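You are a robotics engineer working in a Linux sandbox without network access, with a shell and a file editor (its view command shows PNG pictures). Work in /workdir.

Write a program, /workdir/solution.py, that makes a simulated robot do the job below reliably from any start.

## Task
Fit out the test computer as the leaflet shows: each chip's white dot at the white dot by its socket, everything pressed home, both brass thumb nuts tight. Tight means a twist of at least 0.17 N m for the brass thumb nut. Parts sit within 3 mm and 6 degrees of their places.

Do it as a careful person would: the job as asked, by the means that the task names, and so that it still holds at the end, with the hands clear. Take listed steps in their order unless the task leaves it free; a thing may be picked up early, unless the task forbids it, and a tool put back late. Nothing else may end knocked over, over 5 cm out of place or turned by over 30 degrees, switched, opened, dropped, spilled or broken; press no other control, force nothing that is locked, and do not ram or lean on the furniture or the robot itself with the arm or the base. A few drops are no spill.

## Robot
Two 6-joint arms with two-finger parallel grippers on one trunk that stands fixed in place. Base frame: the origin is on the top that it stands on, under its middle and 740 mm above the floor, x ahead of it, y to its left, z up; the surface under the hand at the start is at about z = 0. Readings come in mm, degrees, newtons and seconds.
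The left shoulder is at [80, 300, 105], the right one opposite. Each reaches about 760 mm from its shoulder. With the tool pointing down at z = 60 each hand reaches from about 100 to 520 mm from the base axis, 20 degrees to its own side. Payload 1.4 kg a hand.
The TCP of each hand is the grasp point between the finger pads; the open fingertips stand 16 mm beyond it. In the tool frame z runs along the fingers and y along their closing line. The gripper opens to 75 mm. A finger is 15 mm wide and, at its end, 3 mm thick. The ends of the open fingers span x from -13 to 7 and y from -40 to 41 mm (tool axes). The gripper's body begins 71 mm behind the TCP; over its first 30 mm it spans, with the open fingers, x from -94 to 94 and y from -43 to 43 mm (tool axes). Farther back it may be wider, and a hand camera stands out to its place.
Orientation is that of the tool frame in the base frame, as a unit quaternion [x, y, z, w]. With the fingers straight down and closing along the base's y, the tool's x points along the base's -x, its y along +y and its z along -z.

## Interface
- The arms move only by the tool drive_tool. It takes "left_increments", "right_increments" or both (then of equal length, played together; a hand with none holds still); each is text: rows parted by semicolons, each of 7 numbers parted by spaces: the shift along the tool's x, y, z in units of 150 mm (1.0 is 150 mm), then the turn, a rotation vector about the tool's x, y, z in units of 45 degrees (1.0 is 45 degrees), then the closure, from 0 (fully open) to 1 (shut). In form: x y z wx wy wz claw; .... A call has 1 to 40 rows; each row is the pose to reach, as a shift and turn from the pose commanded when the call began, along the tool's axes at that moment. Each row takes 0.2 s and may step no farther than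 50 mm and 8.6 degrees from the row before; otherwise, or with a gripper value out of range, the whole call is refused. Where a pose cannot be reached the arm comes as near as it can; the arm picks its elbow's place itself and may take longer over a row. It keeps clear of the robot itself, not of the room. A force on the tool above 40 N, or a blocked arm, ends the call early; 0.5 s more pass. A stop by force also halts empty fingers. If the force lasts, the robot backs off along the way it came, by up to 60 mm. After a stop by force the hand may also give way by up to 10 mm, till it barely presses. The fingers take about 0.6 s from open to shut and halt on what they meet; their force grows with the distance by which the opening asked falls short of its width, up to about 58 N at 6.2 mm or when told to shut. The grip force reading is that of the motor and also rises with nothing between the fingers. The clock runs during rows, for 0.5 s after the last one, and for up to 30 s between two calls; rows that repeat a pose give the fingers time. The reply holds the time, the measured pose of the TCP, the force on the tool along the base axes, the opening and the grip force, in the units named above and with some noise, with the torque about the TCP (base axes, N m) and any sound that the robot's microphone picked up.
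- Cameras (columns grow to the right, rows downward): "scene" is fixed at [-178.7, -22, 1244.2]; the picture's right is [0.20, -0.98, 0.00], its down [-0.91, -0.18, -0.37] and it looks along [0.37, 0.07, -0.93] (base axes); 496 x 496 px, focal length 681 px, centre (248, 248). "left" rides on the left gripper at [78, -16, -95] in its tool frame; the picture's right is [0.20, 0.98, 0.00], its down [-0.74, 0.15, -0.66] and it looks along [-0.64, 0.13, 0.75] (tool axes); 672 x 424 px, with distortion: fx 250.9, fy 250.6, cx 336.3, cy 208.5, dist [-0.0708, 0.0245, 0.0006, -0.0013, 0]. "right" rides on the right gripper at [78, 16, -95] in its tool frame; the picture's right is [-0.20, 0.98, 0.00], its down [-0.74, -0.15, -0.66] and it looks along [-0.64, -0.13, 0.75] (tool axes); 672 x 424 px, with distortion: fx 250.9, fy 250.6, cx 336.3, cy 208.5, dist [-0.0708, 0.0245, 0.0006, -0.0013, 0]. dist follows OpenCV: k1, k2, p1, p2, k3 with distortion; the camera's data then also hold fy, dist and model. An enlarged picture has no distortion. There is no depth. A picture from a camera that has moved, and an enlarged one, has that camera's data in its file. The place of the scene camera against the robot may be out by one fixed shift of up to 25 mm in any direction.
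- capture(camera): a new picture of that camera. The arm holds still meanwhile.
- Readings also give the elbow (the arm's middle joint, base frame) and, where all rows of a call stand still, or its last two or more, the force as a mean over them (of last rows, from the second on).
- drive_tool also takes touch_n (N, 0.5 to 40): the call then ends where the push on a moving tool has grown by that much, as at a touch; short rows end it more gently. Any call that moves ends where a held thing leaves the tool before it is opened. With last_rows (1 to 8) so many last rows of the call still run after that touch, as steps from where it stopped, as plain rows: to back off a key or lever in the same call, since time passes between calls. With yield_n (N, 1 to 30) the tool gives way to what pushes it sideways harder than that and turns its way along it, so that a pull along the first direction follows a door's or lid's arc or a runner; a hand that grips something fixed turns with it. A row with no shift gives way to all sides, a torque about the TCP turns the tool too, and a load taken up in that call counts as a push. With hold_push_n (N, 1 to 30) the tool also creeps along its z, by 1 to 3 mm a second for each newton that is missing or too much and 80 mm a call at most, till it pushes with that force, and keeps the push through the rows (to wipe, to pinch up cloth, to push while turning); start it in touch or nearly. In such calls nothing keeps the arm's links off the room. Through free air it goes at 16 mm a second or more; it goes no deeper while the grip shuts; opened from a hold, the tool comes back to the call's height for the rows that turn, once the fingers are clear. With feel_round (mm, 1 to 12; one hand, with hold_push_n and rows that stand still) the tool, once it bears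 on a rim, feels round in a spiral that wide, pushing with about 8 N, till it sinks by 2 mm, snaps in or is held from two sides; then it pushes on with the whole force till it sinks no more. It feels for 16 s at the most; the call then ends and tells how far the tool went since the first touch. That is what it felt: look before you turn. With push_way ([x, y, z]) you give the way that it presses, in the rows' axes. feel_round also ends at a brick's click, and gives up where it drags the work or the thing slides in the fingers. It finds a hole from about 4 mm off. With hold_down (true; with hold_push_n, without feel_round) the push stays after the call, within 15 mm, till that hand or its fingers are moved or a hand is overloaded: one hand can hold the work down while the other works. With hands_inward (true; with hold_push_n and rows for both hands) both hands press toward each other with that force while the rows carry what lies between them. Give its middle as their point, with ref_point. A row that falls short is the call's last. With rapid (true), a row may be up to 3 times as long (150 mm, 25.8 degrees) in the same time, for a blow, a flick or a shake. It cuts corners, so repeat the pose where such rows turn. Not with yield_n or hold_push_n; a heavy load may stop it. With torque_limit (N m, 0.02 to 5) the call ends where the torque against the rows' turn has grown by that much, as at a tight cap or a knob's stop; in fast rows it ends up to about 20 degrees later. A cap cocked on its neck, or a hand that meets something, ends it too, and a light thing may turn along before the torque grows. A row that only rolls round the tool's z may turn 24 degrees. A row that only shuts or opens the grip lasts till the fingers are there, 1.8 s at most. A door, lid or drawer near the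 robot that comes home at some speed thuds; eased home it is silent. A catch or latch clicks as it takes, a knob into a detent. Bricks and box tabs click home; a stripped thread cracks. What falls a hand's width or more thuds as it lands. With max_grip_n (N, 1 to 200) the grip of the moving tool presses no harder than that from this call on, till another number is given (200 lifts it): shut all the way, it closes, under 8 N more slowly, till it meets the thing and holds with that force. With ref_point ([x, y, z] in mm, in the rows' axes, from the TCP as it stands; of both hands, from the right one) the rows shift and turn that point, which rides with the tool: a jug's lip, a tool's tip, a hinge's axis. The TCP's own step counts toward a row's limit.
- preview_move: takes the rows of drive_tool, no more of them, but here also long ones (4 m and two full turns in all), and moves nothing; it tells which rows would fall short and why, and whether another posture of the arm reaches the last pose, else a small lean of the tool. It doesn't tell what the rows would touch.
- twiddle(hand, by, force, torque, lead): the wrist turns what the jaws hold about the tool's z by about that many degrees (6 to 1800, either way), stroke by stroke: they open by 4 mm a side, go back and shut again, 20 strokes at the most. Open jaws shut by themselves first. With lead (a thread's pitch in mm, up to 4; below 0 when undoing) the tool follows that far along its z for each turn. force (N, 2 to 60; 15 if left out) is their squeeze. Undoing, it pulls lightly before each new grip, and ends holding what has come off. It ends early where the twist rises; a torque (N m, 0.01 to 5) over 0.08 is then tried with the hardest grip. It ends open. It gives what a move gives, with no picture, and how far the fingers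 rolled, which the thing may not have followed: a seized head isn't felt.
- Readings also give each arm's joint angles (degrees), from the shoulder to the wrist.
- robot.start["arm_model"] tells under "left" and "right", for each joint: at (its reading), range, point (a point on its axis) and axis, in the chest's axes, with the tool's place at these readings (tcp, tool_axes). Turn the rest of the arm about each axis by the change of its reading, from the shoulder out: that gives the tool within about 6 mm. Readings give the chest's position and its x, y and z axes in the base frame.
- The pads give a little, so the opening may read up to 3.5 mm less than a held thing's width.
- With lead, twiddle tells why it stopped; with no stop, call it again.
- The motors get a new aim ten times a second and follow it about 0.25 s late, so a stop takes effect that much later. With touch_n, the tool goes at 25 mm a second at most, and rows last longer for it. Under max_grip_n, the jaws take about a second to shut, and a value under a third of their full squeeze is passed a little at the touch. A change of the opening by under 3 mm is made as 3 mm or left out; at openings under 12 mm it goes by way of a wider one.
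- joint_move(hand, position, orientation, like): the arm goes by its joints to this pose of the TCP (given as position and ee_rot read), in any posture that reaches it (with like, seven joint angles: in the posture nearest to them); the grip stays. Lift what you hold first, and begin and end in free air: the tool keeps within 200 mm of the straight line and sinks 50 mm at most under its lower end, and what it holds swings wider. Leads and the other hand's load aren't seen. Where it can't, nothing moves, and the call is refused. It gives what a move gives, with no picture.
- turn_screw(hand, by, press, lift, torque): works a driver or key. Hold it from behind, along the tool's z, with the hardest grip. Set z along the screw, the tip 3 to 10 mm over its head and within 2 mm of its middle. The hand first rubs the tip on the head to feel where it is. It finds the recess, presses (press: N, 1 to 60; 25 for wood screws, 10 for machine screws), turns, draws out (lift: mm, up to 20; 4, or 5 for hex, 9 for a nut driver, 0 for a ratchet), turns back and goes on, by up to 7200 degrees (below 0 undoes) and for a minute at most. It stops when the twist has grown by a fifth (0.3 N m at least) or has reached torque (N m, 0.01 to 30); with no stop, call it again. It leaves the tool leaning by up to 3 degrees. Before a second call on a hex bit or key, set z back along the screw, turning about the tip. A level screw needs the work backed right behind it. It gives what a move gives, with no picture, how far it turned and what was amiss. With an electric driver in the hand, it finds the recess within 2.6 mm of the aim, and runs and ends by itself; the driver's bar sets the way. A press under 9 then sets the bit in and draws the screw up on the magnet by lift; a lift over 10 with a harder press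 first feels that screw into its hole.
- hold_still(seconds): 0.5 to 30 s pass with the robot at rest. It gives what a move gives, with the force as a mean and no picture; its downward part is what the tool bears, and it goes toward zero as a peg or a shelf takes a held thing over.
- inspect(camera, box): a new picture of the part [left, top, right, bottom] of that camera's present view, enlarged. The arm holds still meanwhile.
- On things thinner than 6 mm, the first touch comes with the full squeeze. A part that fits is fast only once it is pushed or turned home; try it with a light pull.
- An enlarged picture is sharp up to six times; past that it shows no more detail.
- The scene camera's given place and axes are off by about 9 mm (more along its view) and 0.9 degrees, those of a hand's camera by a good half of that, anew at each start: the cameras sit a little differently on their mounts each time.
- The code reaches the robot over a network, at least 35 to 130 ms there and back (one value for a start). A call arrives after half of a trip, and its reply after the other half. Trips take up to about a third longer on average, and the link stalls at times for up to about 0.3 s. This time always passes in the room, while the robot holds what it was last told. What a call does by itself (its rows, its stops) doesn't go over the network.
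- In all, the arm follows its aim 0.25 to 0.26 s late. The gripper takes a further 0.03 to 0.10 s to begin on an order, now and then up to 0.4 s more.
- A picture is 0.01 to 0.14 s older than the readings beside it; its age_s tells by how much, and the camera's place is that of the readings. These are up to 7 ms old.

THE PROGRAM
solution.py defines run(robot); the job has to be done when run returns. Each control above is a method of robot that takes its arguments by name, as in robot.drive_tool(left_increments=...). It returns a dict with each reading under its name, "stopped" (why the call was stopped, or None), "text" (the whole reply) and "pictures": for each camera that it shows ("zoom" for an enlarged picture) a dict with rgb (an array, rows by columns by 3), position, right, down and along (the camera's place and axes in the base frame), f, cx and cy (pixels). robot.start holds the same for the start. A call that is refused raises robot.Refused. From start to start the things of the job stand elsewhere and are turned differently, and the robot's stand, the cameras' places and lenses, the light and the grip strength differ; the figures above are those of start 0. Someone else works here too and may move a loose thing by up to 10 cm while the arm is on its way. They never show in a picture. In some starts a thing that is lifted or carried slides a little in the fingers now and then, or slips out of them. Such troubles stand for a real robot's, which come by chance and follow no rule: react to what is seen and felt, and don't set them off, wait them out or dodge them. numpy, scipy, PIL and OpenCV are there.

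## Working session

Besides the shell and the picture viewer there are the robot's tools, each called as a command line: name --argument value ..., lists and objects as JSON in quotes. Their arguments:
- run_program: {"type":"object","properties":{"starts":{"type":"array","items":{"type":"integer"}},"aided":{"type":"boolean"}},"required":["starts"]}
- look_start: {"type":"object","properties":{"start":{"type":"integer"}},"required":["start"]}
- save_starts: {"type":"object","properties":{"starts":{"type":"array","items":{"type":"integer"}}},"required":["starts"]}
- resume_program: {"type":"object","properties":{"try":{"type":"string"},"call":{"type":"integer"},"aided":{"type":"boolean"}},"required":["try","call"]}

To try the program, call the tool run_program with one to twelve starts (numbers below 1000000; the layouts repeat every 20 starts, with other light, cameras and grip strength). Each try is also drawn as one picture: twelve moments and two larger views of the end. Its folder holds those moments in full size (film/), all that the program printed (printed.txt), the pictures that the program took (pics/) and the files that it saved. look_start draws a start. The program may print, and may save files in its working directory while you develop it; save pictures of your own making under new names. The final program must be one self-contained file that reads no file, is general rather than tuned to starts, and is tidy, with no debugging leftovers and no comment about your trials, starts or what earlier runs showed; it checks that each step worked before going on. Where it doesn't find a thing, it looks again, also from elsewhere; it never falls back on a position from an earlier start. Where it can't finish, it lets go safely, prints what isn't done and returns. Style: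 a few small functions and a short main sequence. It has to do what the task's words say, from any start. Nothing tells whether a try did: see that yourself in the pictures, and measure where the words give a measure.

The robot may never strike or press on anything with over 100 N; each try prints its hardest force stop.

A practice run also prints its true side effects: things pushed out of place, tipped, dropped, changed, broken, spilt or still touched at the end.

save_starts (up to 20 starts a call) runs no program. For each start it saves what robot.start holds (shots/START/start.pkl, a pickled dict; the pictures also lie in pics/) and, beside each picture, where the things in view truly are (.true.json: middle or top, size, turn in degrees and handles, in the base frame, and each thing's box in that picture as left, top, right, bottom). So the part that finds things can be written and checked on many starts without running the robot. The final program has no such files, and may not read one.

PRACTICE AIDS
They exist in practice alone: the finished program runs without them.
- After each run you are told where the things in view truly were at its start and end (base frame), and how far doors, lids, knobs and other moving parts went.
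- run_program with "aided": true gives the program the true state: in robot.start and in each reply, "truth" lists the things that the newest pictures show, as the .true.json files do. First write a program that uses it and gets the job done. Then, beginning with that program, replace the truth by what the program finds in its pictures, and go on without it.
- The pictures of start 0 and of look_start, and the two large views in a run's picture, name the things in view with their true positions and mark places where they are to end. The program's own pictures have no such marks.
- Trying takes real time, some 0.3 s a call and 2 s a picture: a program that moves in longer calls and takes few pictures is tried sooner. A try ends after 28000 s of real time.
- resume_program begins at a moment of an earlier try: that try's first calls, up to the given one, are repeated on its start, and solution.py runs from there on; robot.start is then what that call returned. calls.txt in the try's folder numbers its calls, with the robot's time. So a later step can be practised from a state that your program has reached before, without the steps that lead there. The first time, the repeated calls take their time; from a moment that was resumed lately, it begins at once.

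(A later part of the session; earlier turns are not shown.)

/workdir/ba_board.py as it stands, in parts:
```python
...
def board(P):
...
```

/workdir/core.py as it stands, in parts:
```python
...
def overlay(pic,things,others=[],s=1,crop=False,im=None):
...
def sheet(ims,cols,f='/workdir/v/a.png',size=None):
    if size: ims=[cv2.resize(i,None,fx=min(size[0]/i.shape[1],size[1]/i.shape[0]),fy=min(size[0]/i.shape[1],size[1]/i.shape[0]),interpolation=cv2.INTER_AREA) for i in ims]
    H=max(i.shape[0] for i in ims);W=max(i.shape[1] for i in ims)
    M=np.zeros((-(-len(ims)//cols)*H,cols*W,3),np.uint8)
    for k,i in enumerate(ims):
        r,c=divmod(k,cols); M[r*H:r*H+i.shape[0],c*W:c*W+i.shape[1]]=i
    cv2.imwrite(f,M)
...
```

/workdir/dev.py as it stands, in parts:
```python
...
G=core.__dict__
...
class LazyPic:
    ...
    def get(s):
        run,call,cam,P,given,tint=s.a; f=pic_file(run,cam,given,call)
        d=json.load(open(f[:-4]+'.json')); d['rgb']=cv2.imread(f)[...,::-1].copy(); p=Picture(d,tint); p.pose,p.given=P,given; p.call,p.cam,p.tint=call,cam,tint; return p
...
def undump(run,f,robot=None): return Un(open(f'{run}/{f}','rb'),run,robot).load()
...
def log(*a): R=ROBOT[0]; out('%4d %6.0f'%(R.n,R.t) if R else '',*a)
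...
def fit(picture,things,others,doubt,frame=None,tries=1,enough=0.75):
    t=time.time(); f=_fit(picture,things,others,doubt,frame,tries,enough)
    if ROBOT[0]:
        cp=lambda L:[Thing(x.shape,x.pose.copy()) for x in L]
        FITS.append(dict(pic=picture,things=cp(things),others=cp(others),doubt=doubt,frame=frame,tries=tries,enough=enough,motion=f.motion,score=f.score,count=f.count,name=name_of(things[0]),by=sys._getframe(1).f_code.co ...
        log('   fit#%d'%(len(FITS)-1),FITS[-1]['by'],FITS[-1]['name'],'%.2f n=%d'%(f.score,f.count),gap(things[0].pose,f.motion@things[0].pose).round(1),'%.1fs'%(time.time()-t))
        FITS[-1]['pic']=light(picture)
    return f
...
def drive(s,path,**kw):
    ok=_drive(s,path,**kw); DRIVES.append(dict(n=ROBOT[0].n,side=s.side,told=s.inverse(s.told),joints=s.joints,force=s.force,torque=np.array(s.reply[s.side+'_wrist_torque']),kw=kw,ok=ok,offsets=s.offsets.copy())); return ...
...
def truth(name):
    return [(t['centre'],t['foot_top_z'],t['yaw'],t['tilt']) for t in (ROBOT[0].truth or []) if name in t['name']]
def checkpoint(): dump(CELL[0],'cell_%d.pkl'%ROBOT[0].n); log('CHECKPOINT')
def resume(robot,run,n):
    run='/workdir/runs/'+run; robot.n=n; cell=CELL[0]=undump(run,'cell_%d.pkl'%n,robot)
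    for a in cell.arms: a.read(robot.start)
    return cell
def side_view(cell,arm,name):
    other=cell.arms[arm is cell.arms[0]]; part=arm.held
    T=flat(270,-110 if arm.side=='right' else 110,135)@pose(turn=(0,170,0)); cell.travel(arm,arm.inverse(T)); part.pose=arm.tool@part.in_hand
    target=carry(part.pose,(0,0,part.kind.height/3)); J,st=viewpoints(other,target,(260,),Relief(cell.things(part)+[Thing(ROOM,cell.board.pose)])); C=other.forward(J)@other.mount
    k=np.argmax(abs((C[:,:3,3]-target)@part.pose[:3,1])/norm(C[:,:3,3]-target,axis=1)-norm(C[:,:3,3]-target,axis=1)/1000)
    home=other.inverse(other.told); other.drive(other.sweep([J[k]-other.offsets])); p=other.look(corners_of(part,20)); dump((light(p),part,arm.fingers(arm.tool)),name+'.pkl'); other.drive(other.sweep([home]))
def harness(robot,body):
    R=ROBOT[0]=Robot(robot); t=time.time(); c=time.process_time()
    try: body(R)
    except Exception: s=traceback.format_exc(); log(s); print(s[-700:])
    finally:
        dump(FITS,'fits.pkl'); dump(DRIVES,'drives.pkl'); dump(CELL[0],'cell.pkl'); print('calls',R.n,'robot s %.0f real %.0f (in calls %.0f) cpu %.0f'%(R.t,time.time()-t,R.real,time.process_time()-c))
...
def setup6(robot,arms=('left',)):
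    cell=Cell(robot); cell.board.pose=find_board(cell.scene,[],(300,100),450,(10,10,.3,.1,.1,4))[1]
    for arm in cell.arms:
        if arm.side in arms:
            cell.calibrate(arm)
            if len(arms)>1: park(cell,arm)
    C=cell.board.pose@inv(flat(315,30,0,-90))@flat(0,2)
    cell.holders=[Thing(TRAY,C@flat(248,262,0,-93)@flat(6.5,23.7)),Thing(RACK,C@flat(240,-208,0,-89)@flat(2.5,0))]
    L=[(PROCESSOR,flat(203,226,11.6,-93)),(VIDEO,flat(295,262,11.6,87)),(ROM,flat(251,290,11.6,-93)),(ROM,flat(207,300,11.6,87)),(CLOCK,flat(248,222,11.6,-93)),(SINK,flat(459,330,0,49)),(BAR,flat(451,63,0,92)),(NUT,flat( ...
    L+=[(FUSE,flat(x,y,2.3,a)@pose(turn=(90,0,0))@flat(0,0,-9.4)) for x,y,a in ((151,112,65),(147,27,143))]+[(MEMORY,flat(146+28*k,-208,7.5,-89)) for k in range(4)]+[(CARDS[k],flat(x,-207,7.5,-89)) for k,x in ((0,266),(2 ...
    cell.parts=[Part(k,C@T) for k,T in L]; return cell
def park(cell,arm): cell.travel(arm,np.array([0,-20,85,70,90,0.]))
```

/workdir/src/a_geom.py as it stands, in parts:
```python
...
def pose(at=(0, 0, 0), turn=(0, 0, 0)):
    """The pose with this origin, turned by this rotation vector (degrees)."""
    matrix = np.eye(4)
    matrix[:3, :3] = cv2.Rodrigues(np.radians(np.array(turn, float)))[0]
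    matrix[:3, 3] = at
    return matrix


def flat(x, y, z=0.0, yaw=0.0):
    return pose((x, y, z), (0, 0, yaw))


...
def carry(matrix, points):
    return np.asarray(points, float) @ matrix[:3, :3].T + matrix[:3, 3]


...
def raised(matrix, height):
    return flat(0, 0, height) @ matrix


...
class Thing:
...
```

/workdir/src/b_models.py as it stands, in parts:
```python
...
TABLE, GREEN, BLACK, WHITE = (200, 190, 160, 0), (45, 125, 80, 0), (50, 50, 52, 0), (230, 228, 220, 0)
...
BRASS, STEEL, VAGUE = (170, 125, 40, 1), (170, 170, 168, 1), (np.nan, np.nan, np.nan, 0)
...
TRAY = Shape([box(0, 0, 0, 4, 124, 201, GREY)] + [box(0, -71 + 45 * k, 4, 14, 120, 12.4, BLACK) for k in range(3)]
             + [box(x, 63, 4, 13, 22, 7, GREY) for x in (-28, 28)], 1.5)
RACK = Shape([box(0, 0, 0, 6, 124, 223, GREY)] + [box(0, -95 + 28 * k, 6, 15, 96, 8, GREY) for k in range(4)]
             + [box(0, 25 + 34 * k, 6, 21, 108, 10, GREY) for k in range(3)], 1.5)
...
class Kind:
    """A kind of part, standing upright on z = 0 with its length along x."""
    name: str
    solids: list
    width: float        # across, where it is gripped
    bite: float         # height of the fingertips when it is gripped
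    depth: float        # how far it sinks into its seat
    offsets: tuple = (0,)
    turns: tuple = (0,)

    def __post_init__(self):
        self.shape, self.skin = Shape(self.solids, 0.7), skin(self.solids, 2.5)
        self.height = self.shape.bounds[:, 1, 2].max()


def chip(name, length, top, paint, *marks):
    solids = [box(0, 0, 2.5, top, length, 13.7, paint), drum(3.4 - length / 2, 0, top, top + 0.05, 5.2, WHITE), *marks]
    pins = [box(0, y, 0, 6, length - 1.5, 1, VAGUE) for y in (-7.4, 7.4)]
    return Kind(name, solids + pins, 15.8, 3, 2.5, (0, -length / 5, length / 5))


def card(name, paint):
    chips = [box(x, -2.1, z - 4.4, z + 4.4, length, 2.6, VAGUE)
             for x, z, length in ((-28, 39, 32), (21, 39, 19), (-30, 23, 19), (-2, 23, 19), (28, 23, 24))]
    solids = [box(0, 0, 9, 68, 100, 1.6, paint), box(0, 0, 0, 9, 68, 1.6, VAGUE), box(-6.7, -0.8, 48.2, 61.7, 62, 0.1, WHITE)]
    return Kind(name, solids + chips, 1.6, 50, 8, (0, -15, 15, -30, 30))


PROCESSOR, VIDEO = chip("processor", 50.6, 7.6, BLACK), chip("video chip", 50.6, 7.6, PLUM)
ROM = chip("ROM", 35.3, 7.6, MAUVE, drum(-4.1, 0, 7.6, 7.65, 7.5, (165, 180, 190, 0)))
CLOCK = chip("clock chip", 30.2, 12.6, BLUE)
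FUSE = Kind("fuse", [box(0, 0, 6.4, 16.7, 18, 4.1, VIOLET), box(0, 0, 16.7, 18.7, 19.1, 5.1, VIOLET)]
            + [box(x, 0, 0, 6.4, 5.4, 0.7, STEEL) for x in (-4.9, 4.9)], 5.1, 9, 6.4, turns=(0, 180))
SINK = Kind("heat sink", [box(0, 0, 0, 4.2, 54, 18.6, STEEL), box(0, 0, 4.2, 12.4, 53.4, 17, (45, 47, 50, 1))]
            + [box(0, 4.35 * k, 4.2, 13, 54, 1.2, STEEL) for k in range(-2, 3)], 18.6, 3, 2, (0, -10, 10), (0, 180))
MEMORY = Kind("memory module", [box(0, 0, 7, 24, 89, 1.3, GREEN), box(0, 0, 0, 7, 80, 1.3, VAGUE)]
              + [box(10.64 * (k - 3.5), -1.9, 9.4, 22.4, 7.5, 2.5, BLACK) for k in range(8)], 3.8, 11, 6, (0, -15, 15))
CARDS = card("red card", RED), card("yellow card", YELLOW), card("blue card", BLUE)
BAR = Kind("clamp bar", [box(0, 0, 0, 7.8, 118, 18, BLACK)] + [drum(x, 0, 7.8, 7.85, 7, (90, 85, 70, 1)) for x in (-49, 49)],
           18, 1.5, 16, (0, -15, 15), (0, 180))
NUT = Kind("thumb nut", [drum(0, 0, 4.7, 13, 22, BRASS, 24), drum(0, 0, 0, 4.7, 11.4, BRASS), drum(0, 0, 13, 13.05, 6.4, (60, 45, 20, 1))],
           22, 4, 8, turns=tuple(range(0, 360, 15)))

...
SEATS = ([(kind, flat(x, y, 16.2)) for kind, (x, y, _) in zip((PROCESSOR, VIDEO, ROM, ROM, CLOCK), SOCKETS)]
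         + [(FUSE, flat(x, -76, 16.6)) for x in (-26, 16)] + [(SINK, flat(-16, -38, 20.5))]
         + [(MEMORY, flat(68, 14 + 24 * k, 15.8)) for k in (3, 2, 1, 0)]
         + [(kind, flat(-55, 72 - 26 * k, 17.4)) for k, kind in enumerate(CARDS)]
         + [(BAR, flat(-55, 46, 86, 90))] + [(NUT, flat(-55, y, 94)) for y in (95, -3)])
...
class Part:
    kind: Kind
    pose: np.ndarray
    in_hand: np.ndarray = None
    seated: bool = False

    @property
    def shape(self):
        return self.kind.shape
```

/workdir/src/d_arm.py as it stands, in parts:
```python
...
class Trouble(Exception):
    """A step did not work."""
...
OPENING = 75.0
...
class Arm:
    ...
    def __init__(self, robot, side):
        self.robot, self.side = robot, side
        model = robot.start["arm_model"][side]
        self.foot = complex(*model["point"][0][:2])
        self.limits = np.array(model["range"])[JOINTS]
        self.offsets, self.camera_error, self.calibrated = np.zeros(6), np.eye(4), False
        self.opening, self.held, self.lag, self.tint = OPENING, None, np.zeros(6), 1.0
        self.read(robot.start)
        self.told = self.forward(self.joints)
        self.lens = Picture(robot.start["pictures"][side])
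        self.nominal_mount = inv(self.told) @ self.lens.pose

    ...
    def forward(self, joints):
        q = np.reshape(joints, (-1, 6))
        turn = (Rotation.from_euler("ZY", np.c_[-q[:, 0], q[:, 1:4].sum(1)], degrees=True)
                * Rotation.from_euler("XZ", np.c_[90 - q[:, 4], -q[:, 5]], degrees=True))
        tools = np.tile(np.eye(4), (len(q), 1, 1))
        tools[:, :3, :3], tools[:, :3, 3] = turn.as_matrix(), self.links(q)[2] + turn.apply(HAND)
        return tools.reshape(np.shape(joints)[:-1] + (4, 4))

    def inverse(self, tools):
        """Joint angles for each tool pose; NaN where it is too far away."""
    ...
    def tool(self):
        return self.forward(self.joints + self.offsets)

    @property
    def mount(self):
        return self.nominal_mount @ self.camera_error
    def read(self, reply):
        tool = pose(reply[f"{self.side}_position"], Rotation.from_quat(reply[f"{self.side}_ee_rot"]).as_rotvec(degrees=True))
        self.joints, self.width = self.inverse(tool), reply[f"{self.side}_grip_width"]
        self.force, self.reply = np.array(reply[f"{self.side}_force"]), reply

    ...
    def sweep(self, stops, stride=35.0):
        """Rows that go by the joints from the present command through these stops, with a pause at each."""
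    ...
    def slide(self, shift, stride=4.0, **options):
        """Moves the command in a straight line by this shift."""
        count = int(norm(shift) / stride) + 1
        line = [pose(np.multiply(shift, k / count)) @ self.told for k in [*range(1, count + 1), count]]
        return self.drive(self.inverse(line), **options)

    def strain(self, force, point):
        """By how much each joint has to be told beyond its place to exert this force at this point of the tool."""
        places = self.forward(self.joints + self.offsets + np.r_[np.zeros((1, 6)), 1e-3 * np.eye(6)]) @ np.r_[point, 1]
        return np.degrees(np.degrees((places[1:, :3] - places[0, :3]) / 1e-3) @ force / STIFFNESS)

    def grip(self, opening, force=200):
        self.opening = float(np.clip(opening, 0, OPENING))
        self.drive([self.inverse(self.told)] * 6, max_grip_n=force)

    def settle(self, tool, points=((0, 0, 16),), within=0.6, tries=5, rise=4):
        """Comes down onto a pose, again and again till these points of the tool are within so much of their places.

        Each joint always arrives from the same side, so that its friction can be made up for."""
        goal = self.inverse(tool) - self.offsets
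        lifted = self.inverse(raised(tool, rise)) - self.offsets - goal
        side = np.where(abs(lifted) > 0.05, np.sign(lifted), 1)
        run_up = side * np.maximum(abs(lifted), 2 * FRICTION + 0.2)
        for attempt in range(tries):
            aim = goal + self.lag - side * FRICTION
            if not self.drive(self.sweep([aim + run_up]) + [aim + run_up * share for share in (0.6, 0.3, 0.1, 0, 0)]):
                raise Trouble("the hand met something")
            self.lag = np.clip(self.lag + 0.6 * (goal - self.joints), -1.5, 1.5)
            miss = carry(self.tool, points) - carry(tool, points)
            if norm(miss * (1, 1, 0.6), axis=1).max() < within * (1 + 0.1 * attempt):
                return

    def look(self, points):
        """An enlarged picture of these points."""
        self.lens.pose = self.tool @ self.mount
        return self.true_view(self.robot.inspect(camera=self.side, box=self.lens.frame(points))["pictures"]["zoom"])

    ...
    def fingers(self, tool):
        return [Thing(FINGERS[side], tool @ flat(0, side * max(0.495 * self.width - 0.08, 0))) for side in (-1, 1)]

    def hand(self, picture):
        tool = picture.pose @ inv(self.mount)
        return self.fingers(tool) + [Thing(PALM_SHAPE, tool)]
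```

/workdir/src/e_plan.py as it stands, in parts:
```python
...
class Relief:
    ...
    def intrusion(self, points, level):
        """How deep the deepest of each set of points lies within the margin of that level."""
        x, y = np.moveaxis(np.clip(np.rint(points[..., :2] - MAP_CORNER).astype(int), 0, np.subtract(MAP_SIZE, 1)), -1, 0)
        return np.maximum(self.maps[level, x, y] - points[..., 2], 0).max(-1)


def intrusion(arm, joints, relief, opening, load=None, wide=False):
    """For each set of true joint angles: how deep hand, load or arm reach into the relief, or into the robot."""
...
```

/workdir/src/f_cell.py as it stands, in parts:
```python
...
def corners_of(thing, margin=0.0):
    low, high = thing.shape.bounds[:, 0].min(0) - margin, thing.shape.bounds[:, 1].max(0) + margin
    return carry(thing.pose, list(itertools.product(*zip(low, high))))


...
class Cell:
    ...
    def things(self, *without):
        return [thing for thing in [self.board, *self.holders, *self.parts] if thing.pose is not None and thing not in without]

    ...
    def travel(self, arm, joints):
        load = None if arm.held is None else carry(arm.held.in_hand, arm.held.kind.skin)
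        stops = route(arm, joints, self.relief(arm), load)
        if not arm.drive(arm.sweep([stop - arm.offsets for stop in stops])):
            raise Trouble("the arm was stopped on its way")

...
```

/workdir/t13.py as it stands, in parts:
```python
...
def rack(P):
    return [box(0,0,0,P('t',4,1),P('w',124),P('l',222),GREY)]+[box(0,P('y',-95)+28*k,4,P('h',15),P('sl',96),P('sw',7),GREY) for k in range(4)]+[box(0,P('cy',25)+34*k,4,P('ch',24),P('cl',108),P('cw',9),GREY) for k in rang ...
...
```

View /workdir/v/a.png

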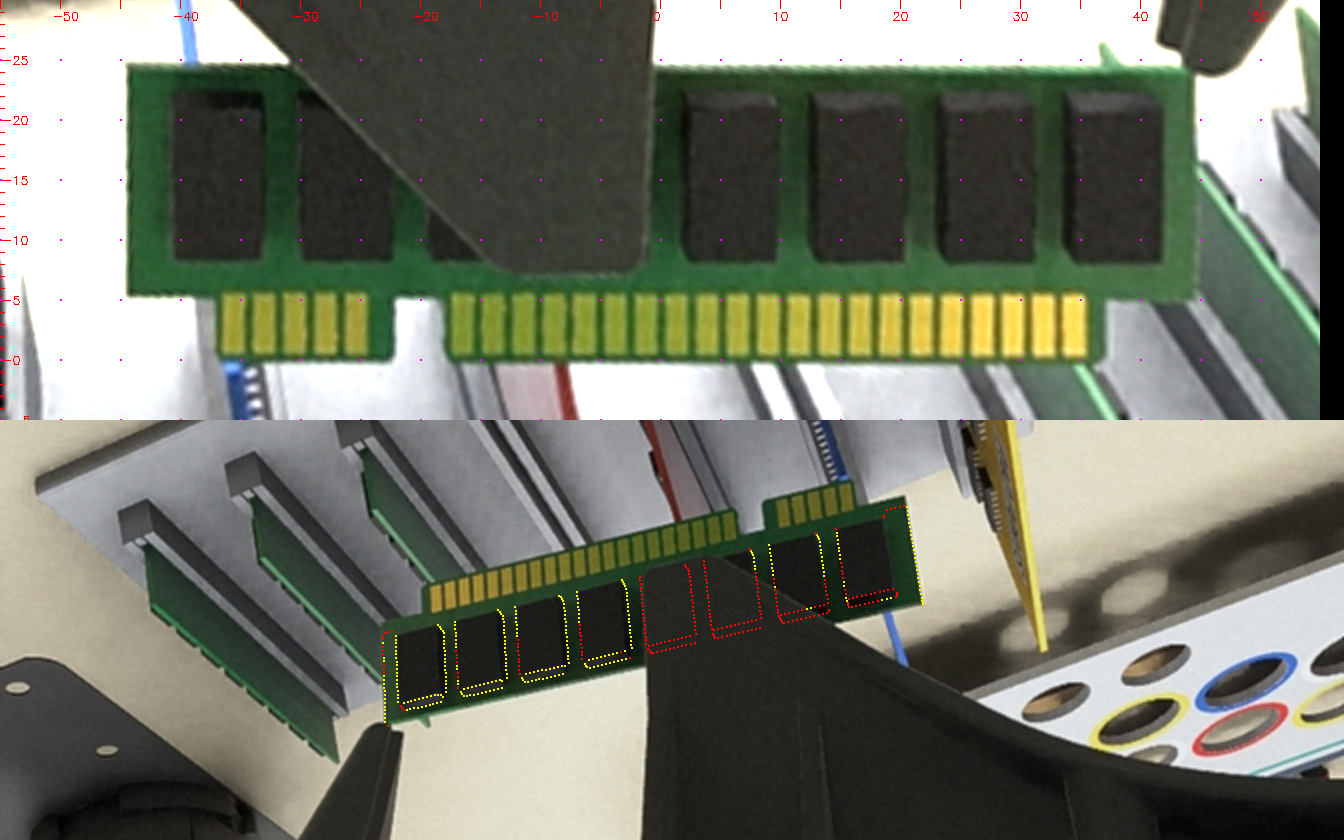

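```bash
cd /workdir; python - <<'E'
s=open('src/b_models.py').read()
s=s.replace("[box(0, 0, 7, 24, 89, 1.3, GREEN), box(0, 0, 0, 7, 80, 1.3, VAGUE)]","[box(0, 0, 5.2, 24.5, 89, 1.3, GREEN), box(0, 0, 0, 5.2, 74, 1.3, VAGUE)]").replace("3.8, 11, 6, (0, -15, 15))","3.8, 11, 5.2, (0, -15, 15))").replace("flat(68, 14 + 24 * k, 15.8)","flat(68, 14 + 24 * k, 16.3)")
open('src/b_models.py','w').write(s)
E
cat > t17.py <<'E'
from dev import *
ims=[]
for run,i in (('runs/021_start6',0),('runs/020_start6',30)):
    F=undump(run,'fits.pkl'); cell=undump(run,'cell_56.pkl') if '020' in run else undump('runs/020_start6','cell_56.pkl'); rack=cell.holders[1]
    d=F[i]; p=d['pic'].get(); hand=d['others'][:3]
    cont=[Thing(MEMORY.shape,rack.pose@flat(0,-95+28*k,7.5)) for k in range(4)]+[Thing(CARDS[c].shape,rack.pose@flat(0,25+34*k,7.5)) for k,c in enumerate((0,2,1))]
    f=fit(p,[rack],hand+cont,(5,5,3,1,1,2),None,10); print(f.score,f.count,gap(rack.pose,f.motion@rack.pose))
    p.pose=inv(f.motion)@p.pose
    for c in cont:
        g=fit(p,[c],hand+[rack]+[x for x in cont if x is not c],(1.5,.5,.3,2,.3,.5),None,6); print('  ',round(g.score,2),g.count,gap(np.eye(4),inv(c.pose)@g.motion@c.pose))
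    ims.append(overlay(p,[rack]+cont,hand,2))
sheet(ims[:1],1)
E
python t17.py
```

```text
0.9543501516220513 238 [-0.3  -0.81 -2.38 -0.84  0.67 -0.07]
   0.97 268 [ 0.4   0.09 -0.1   1.73 -0.03  0.21]
   0.96 210 [ 0.11  0.03 -0.11  2.09 -0.08  0.17]
   0.87 240 [-0.06  0.11 -0.1   2.54 -0.09  0.06]
   0.48 108 [ 0.05 -0.22 -0.07  1.4  -0.06  0.28]
   0.58 176 [-0.45 -0.25 -0.06  1.53  0.28 -0.14]
   0.45 190 [-0.08  0.18 -0.13  1.91  0.01 -0.4 ]
   0.9 48 [ 0.02  0.41  0.19 -5.03  0.09 -0.2 ]
0.9170315066429553 249 [-0.14 -0.41 -2.07 -0.58  0.71 -0.05]
   0.96 262 [ 0.6   0.19 -0.13  1.6  -0.07  0.08]
   0.96 211 [ 0.09  0.04 -0.15  1.86 -0.15  0.08]
   0.86 238 [-0.    0.05 -0.06  2.24 -0.07 -0.01]
   0.42 111 [ 0.   -0.08 -0.12  1.75 -0.05  0.33]
   0.6 188 [-0.49 -0.17 -0.05  1.77  0.11 -0.04]
   0.44 202 [-0.11  0.31 -0.15  2.13 -0.1  -0.41]
   0.99 43 [ 0.    0.39  0.18 -4.84  0.02 -0.04]
```

View /workdir/v/a.png

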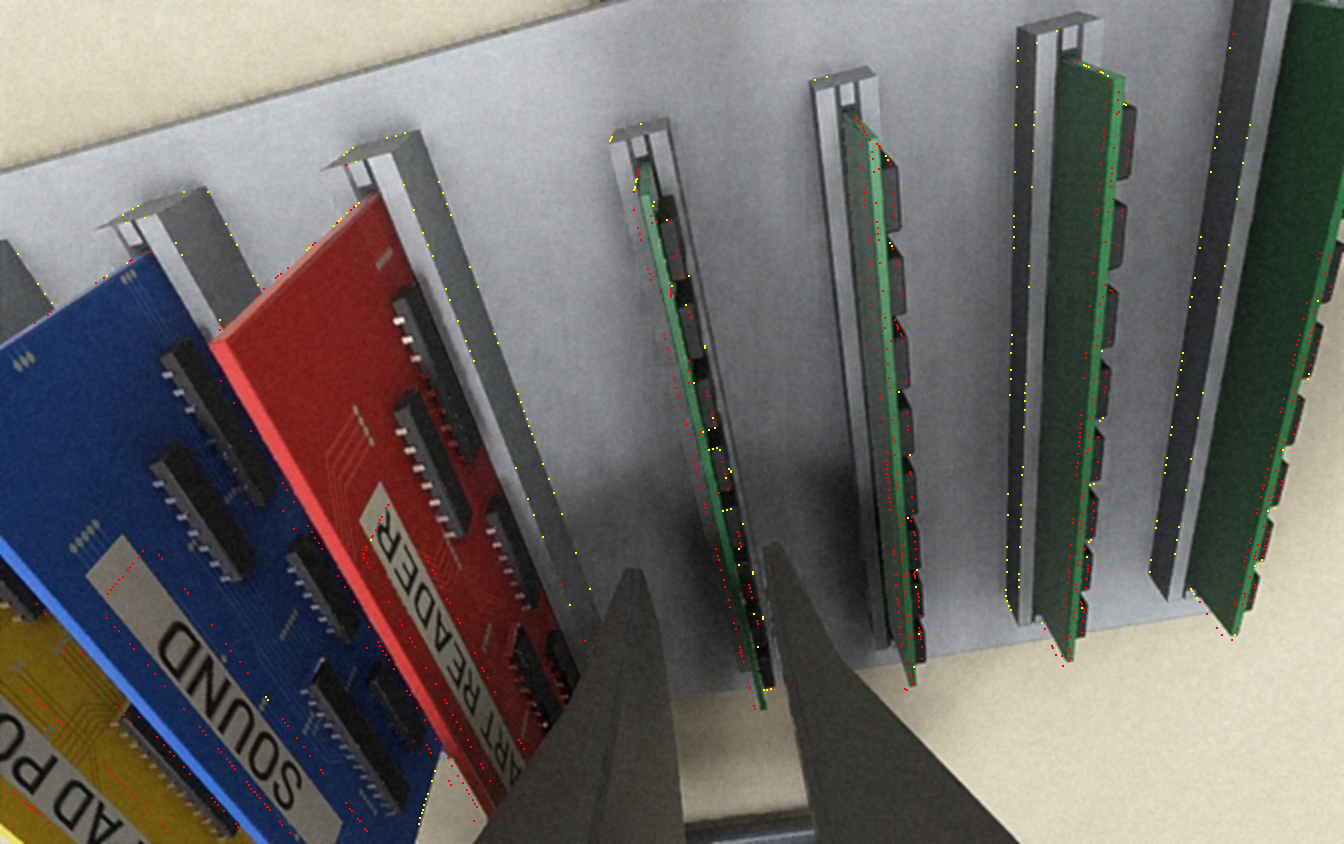

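```bash
cd /workdir; python - <<'E'
s=open('src/d_arm.py').read()
s=s.replace("""        self.opening, self.held, self.lag, self.tint = OPENING, None, np.zeros(6), 1.0
""","""        self.opening, self.held, self.lag, self.tint, self.drift = OPENING, None, np.zeros(6), 1.0, np.eye(4)
""")
s=s.replace("""        return self.forward(self.joints + self.offsets)

    @property
    def mount""","""        return self.drift @ self.forward(self.joints + self.offsets)

    def aim(self, tool):
        \"\"\"What the motors read when the tool truly has this pose, near the present one.\"\"\"
        return self.inverse(inv(self.drift) @ tool) - self.offsets

    @property
    def mount""")
s=s.replace("""        goal = self.inverse(tool) - self.offsets
        lifted = self.inverse(raised(tool, rise)) - self.offsets - goal
""","""        goal = self.aim(tool)
        lifted = self.aim(raised(tool, rise)) - goal
""")
open('src/d_arm.py','w').write(s)
s=open('src/f_cell.py').read()
s=s.replace("""        if not arm.drive(arm.sweep([stop - arm.offsets for stop in stops])):""","""        arm.drift = np.eye(4)
        if not arm.drive(arm.sweep([stop - arm.offsets for stop in stops])):""")
open('src/f_cell.py','w').write(s)
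s=open('src/b_models.py').read()
s=s.replace("    width: float        # across, where it is gripped\n","")
s=s.replace("""        self.height = self.shape.bounds[:, 1, 2].max()
""","""        self.height = self.shape.bounds[:, 1, 2].max()
        gripped = self.shape.bounds[self.shape.bounds[:, 1, 2] > self.bite, :, 1]
        self.width, self.middle = np.ptp(gripped), (gripped.min() + gripped.max()) / 2
""")
s=s.replace("solids + pins, 15.8, 3,","solids + pins, 3,").replace("solids + chips, 1.6, 50,","solids + chips, 50,").replace("], 5.1, 9, 6.4,","], 9, 6.4,").replace("], 18.6, 3, 2,","], 3, 2,").replace("], 3.8, 11, 5.2,","], 11, 5.2,").replace("           18, 1.5, 16,","           1.5, 16,").replace("           22, 4, 8,","           4, 8,")
s=s.replace("    in_hand: np.ndarray = None\n","    holder: Thing = None\n    in_hand: np.ndarray = None\n")
open('src/b_models.py','w').write(s)
s=open('dev.py').read()
a=s.index("    cell.holders=[Thing(TRAY"); b=s.index("def park(")
s=s[:a]+"""    return parts6(cell)
def parts6(cell):
    C=cell.board.pose@inv(flat(315,30,0,-90))@flat(0,2)
    tray,rack=cell.holders=[Thing(TRAY,C@flat(248,262,0,-93)@flat(6.5,23.7)),Thing(RACK,C@flat(240,-208,0,-89)@flat(2.5,0))]
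    L=[(PROCESSOR,flat(203,226,11.5,-93)),(VIDEO,flat(295,262,11.5,87)),(ROM,flat(251,290,11.5,-93)),(ROM,flat(207,300,11.5,87)),(CLOCK,flat(248,222,11.5,-93)),(SINK,flat(459,330,0,49)),(BAR,flat(451,63,0,92)),(NUT,flat(456,-52)),(NUT,flat(434,-195))]
    L+=[(FUSE,flat(x,y,2.3,a)@pose(turn=(90,0,0))@flat(0,0,-9.4)) for x,y,a in ((151,112,65),(147,27,143))]
    cell.parts=[Part(k,C@T,tray if i<5 else None) for i,(k,T) in enumerate(L)]
    cell.parts+=[Part(MEMORY,rack.pose@pose((0,-95+28*k,7.5),(2,0,0)),rack) for k in range(4)]+[Part(CARDS[c],rack.pose@pose((0,25+34*k,7.5),(1.5,0,0)),rack) for k,c in enumerate((0,2,1))]
    return cell
"""+s[b:]
s=s.replace("for a in cell.arms: a.read(robot.start)","for a in cell.arms: a.read(robot.start); a.drift=getattr(a,'drift',np.eye(4))")
open('dev.py','w').write(s)
E
cat > src/g_handle.py <<'E'


# ---------------------------------------------------------------- picking and placing

def grips(kind):
    """Tool poses, in the part's frame, that take it across from above; with a cost for each."""
    for turn, tilt, offset in itertools.product((0, 180), (0, 10, -10, 20, -20, 30, 40, 48), kind.offsets):
        tool = flat(0, 0, 0, turn) @ pose(turn=(0, 180 + tilt, 0))
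        tips = carry(tool, [(7, 0, 16), (-5, 0, 16)])
        tool[:3, 3] = offset - carry(tool, (1, 0, 13))[0], kind.middle, kind.bite - tips[:, 2].min()
        yield tool, abs(tilt) / 10 + abs(offset) / 8


def hurdle(arm, tools, relief, opening, heights):
    """For each tool pose: a cost for nearing joint limits there and that high above; infinite where it can't be taken."""
    cost = np.zeros(len(tools))
    for height in heights:
        joints = arm.inverse(raised(tools, height))
        slack = arm.slack(joints)
        cost = np.maximum(cost, np.where(slack > 2, 8 / np.maximum(slack, 2), np.inf))
        rows = np.flatnonzero(np.isfinite(cost))
        if len(rows):
            cost[rows[intrusion(arm, joints[rows], relief, opening) > 0.5]] = np.inf
    return cost


def plan(cell, part, seat):
    """The arm, the grip and the way round the seat with which the part is best carried there."""
    tools, costs = (np.array(column) for column in zip(*grips(part.kind)))
    best, width = (np.inf, None), part.kind.width
    for arm in cell.arms:
        relief = cell.relief(arm, part)
        taking = costs + hurdle(arm, part.pose @ tools, relief, width + 10, (0, 12, 24)) + 2 * (not arm.calibrated)
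        for turn in part.kind.turns:
            goal = seat @ flat(0, 0, 0, turn)
            total = taking + hurdle(arm, goal @ tools, relief, width + 6, np.array([-2, 3, 14]) + part.kind.depth)
            if total.min() < best[0]:
                best = total.min(), (arm, tools[total.argmin()], goal)
    return best[1]


def sight(cell, arm, anchor, points, doubt=(2, 2, 2, 0.6, 0.6, 0.6)):
    """Looks at these points and learns from the anchor, a thing that stands still, where the tool truly is."""
    if arm.held:
        arm.held.pose = arm.tool @ arm.held.in_hand
        points = [*points, *corners_of(arm.held, 4)]
    picture = arm.look(points)
    found = fit(picture, [anchor], arm.hand(picture) + cell.things(anchor), doubt, flat(*np.mean(points, 0)), 8)
    if found.score < 0.45:
        raise Trouble("things are not where they were")
    arm.drift, picture.pose = inv(found.motion) @ arm.drift, inv(found.motion) @ picture.pose
    return picture


def see_part(cell, arm, part, doubt):
    if part.holder is None:
        return sight(cell, arm, part, corners_of(part, 2.5 * doubt), (doubt, doubt, 2, 0.6, 0.6, doubt))
    picture = sight(cell, arm, part.holder, corners_of(part, 30), (doubt, doubt, 2, 0.6, 0.6, doubt / 2))
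    play = (0.5, 0.3, 0.1, 1, 0.1, 0.3) if part.holder.shape is RACK else (doubt, 0.5, 0.1, 0.2, 0.2, 1)
    found = fit(picture, [part], arm.hand(picture) + cell.things(part), play, tries=6)
    if found.score < 0.35:
        raise Trouble(f"the {part.kind.name} is not where it was")
    part.pose = found.motion @ part.pose


def between_pads(kind, in_hand):
    """The pose in the hand once the pads have centred and squared the part."""
    side = np.sign(in_hand[1, 1])
    squared = np.eye(4)
    squared[:3, :3] = Rotation.align_vectors([(0, side, 0)], [in_hand[:3, 1]])[0].as_matrix() @ in_hand[:3, :3]
    centre = (0, kind.middle, kind.bite)
    squared[:3, 3] = carry(in_hand, centre) * (1, 0, 1) - carry(squared, centre)
    return squared


def see_held(cell, arm, picture):
    """The pose of the held part by this picture, allowing for a slide in the fingers."""
    part = arm.held
    part.pose = arm.tool @ part.in_hand
    others, pads = arm.hand(picture) + cell.things(part), arm.tool @ flat(0, 0, 12)
    firm = fit(picture, [part], others, (0.3, 0.3, 0.3, 1, 0.3, 0.7), pads, 3)
    slid = fit(picture, [part], others, (2, 0.3, 2.5, 1, 5, 0.7), pads, 10, 0.9)
    if slid.score > firm.score + 0.1:
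        log("SLID", firm.score, slid.score)
        part.in_hand, firm = inv(arm.tool) @ slid.motion @ part.pose, slid
    part.pose = firm.motion @ part.pose
    return firm.score


def pick(cell, arm, part, grip):
    arm.grip(part.kind.width + 14)
    cell.travel(arm, arm.inverse(raised(part.pose @ grip, 24)))
    see_part(cell, arm, part, 4)
    arm.settle(raised(part.pose @ grip, 10), tries=1)
    see_part(cell, arm, part, 1)
    arm.settle(part.pose @ grip, within=0.9)
    see_part(cell, arm, part, 1)
    arm.grip(0, 50)
    arm.held, part.in_hand = part, between_pads(part.kind, inv(arm.tool) @ part.pose)
    log("gripped", gap(part.in_hand, inv(grip)), arm.width)
    arm.slide((0, 0, 24))


def line_up(cell, arm, seat, hover):
    part, goal = arm.held, raised(seat, hover)
    around = carry(seat, list(itertools.product((-45, 45), (-30, 30), (0,))))
    for attempt in range(5):
        see_held(cell, arm, sight(cell, arm, cell.board, around))
        feet = corners_of(part)[::2]
        miss = carry(goal @ inv(part.pose), feet) - feet
        log("miss", gap(part.pose, goal), "in hand", gap(arm.tool @ part.in_hand, part.pose))
        if norm(miss * (1, 1, 0.4), axis=1).max() < 0.7:
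            return
        arm.settle(goal @ inv(part.pose) @ arm.tool, carry(inv(arm.tool), feet), 0.55)
E
cat > solution.py <<'E'
import sys; sys.path.insert(0,'/workdir')
from dev import *
def body(robot):
    cell=parts6(resume(robot,'020_start6',56))
    for pi,si,name in ((14,8,'memory'),(13,9,'memory'),(15,12,'red')):
        part=cell.parts[pi]; seat=cell.board.pose@SEATS[si][1]; arm,grip,seat=plan(cell,part,seat); log('PLAN',part.kind.name,arm.side,gap(np.eye(4),grip))
        pick(cell,arm,part,grip); checkpoint()
        if name=='red': side_view(cell,arm,name)
        cell.travel(arm,arm.inverse(raised(seat,part.kind.depth+14)@inv(part.in_hand)))
        line_up(cell,arm,seat,part.kind.depth+4); around=carry(seat, list(itertools.product((-45, 45), (-30, 30), (0,)))); held=inv(arm.tool)@part.pose; checkpoint()
        at=lambda:gap(seat,arm.tool@held)
        arm.slide((0,0,-part.kind.depth-4-4),2); log('down',at(),arm.force,truth(name)[-1:])
        q0=arm.inverse(arm.told)
        for n in (4,8,12,16,20,25,30):
            arm.drive(arm.sweep([q0+arm.strain((0,0,-n),part.in_hand[:3,3])],4)); log('push',n,at(),arm.force,arm.reply[arm.side+'_wrist_torque'])
        arm.drive(arm.sweep([q0],10)); log('relaxed',at(),arm.force)
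        see_held(cell,arm,sight(cell,arm,cell.board,around)); log('left',gap(seat,part.pose),truth(name))
        for n in (3,6):
            arm.drive(arm.sweep([arm.joints+arm.strain((0,0,n),part.in_hand[:3,3])],4)); log('pull',n,at(),arm.force)
        arm.drive(arm.sweep([arm.joints],4))
        arm.grip(part.kind.width+12); arm.slide((0,0,30)); arm.held=None; part.pose=seat
        p=sight(cell,arm,cell.board,around); f=G['fit'](p,[part],arm.hand(p)+cell.things(part),(.5,.3,2,1,1,.3),None,6); log('pressed',gap(seat,f.motion@seat),truth(name))
def run(robot): harness(robot,body)
E
```

```text
(no output)
```

resume_program --try "runs/020_start6" --call 56 --aided true

```text
start 6: the program ran to its end; ended at 320 s after 109 calls; force stops 0; side effects: none; picture: runs/022_start6/film.png
truly, at the start (base frame, mm): card clamp bar middle [451.0, 63.0, 4.0], turned 2.0 degrees; processor chip middle [203.0, 226.0, 16.0], turned -93.0 degrees; video chip middle [295.0, 262.0, 16.0], turned 87.0 degrees; test rom chip middle [207.0, 300.0, 16.0], turned 87.0 degrees; test rom chip middle [251.0, 290.0, 16.0], turned -93.0 degrees; clock chip middle [248.0, 222.0, 18.0], turned -93.0 degrees; heat sink middle [459.0, 330.0, 6.0], turned 49.0 degrees; blade fuse middle [147.0, 27.0, 3.0], turned 143.0 degrees; blade fuse middle [151.0, 112.0, 3.0], turned 65.0 degrees; memory module middle [146.0, -208.0, 20.0], turned -89.0 degrees; memory module middle [174.0, -208.0, 20.0], turned -89.0 degrees; memory module middle [202.0, -208.0, 20.0], turned -89.0 degrees; memory module middle [230.0, -208.0, 20.0], turned -89.0 degrees; blue plug-in card middle [300.0, -207.0, 41.0], turned -89.0 degrees; yellow plug-in card middle [334.0, -207.0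, 41.0], turned -89.0 degrees; red plug-in card middle [266.0, -207.0, 41.0], turned -89.0 degrees
truly, at the end (base frame, mm): card clamp bar middle [451.0, 63.0, 4.0], turned 2.0 degrees; processor chip middle [203.0, 226.0, 16.0], turned -93.0 degrees; video chip middle [295.0, 262.0, 16.0], turned 87.0 degrees; test rom chip middle [207.0, 300.0, 16.0], turned 87.0 degrees; test rom chip middle [251.0, 290.0, 16.0], turned -93.0 degrees; clock chip middle [248.0, 222.0, 18.0], turned -93.0 degrees; heat sink middle [459.0, 330.0, 6.0], turned 49.0 degrees; blade fuse middle [147.0, 27.0, 3.0], turned 143.0 degrees; blade fuse middle [151.0, 112.0, 3.0], turned 65.0 degrees; memory module middle [146.0, -208.0, 20.0], turned -89.0 degrees; memory module middle [376.0, -38.0, 29.0], turned -90.0 degrees; yellow plug-in card middle [334.0, -207.0, 41.0], turned -89.0 degrees; red plug-in card middle [386.0, 85.0, 52.0], turned -90.0 degrees; brass thumb nut middle [434.0, -195.0, 7.0], turned -156.0 degrees; test computer board middle [315.0, 30.0, 51.0], turned -90.0 degrees; leaflet middle [596.0, 76.0, 133.0], turned -89.0 degrees
calls 165 robot s 320 real 94 (in calls 81) cpu 13
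```

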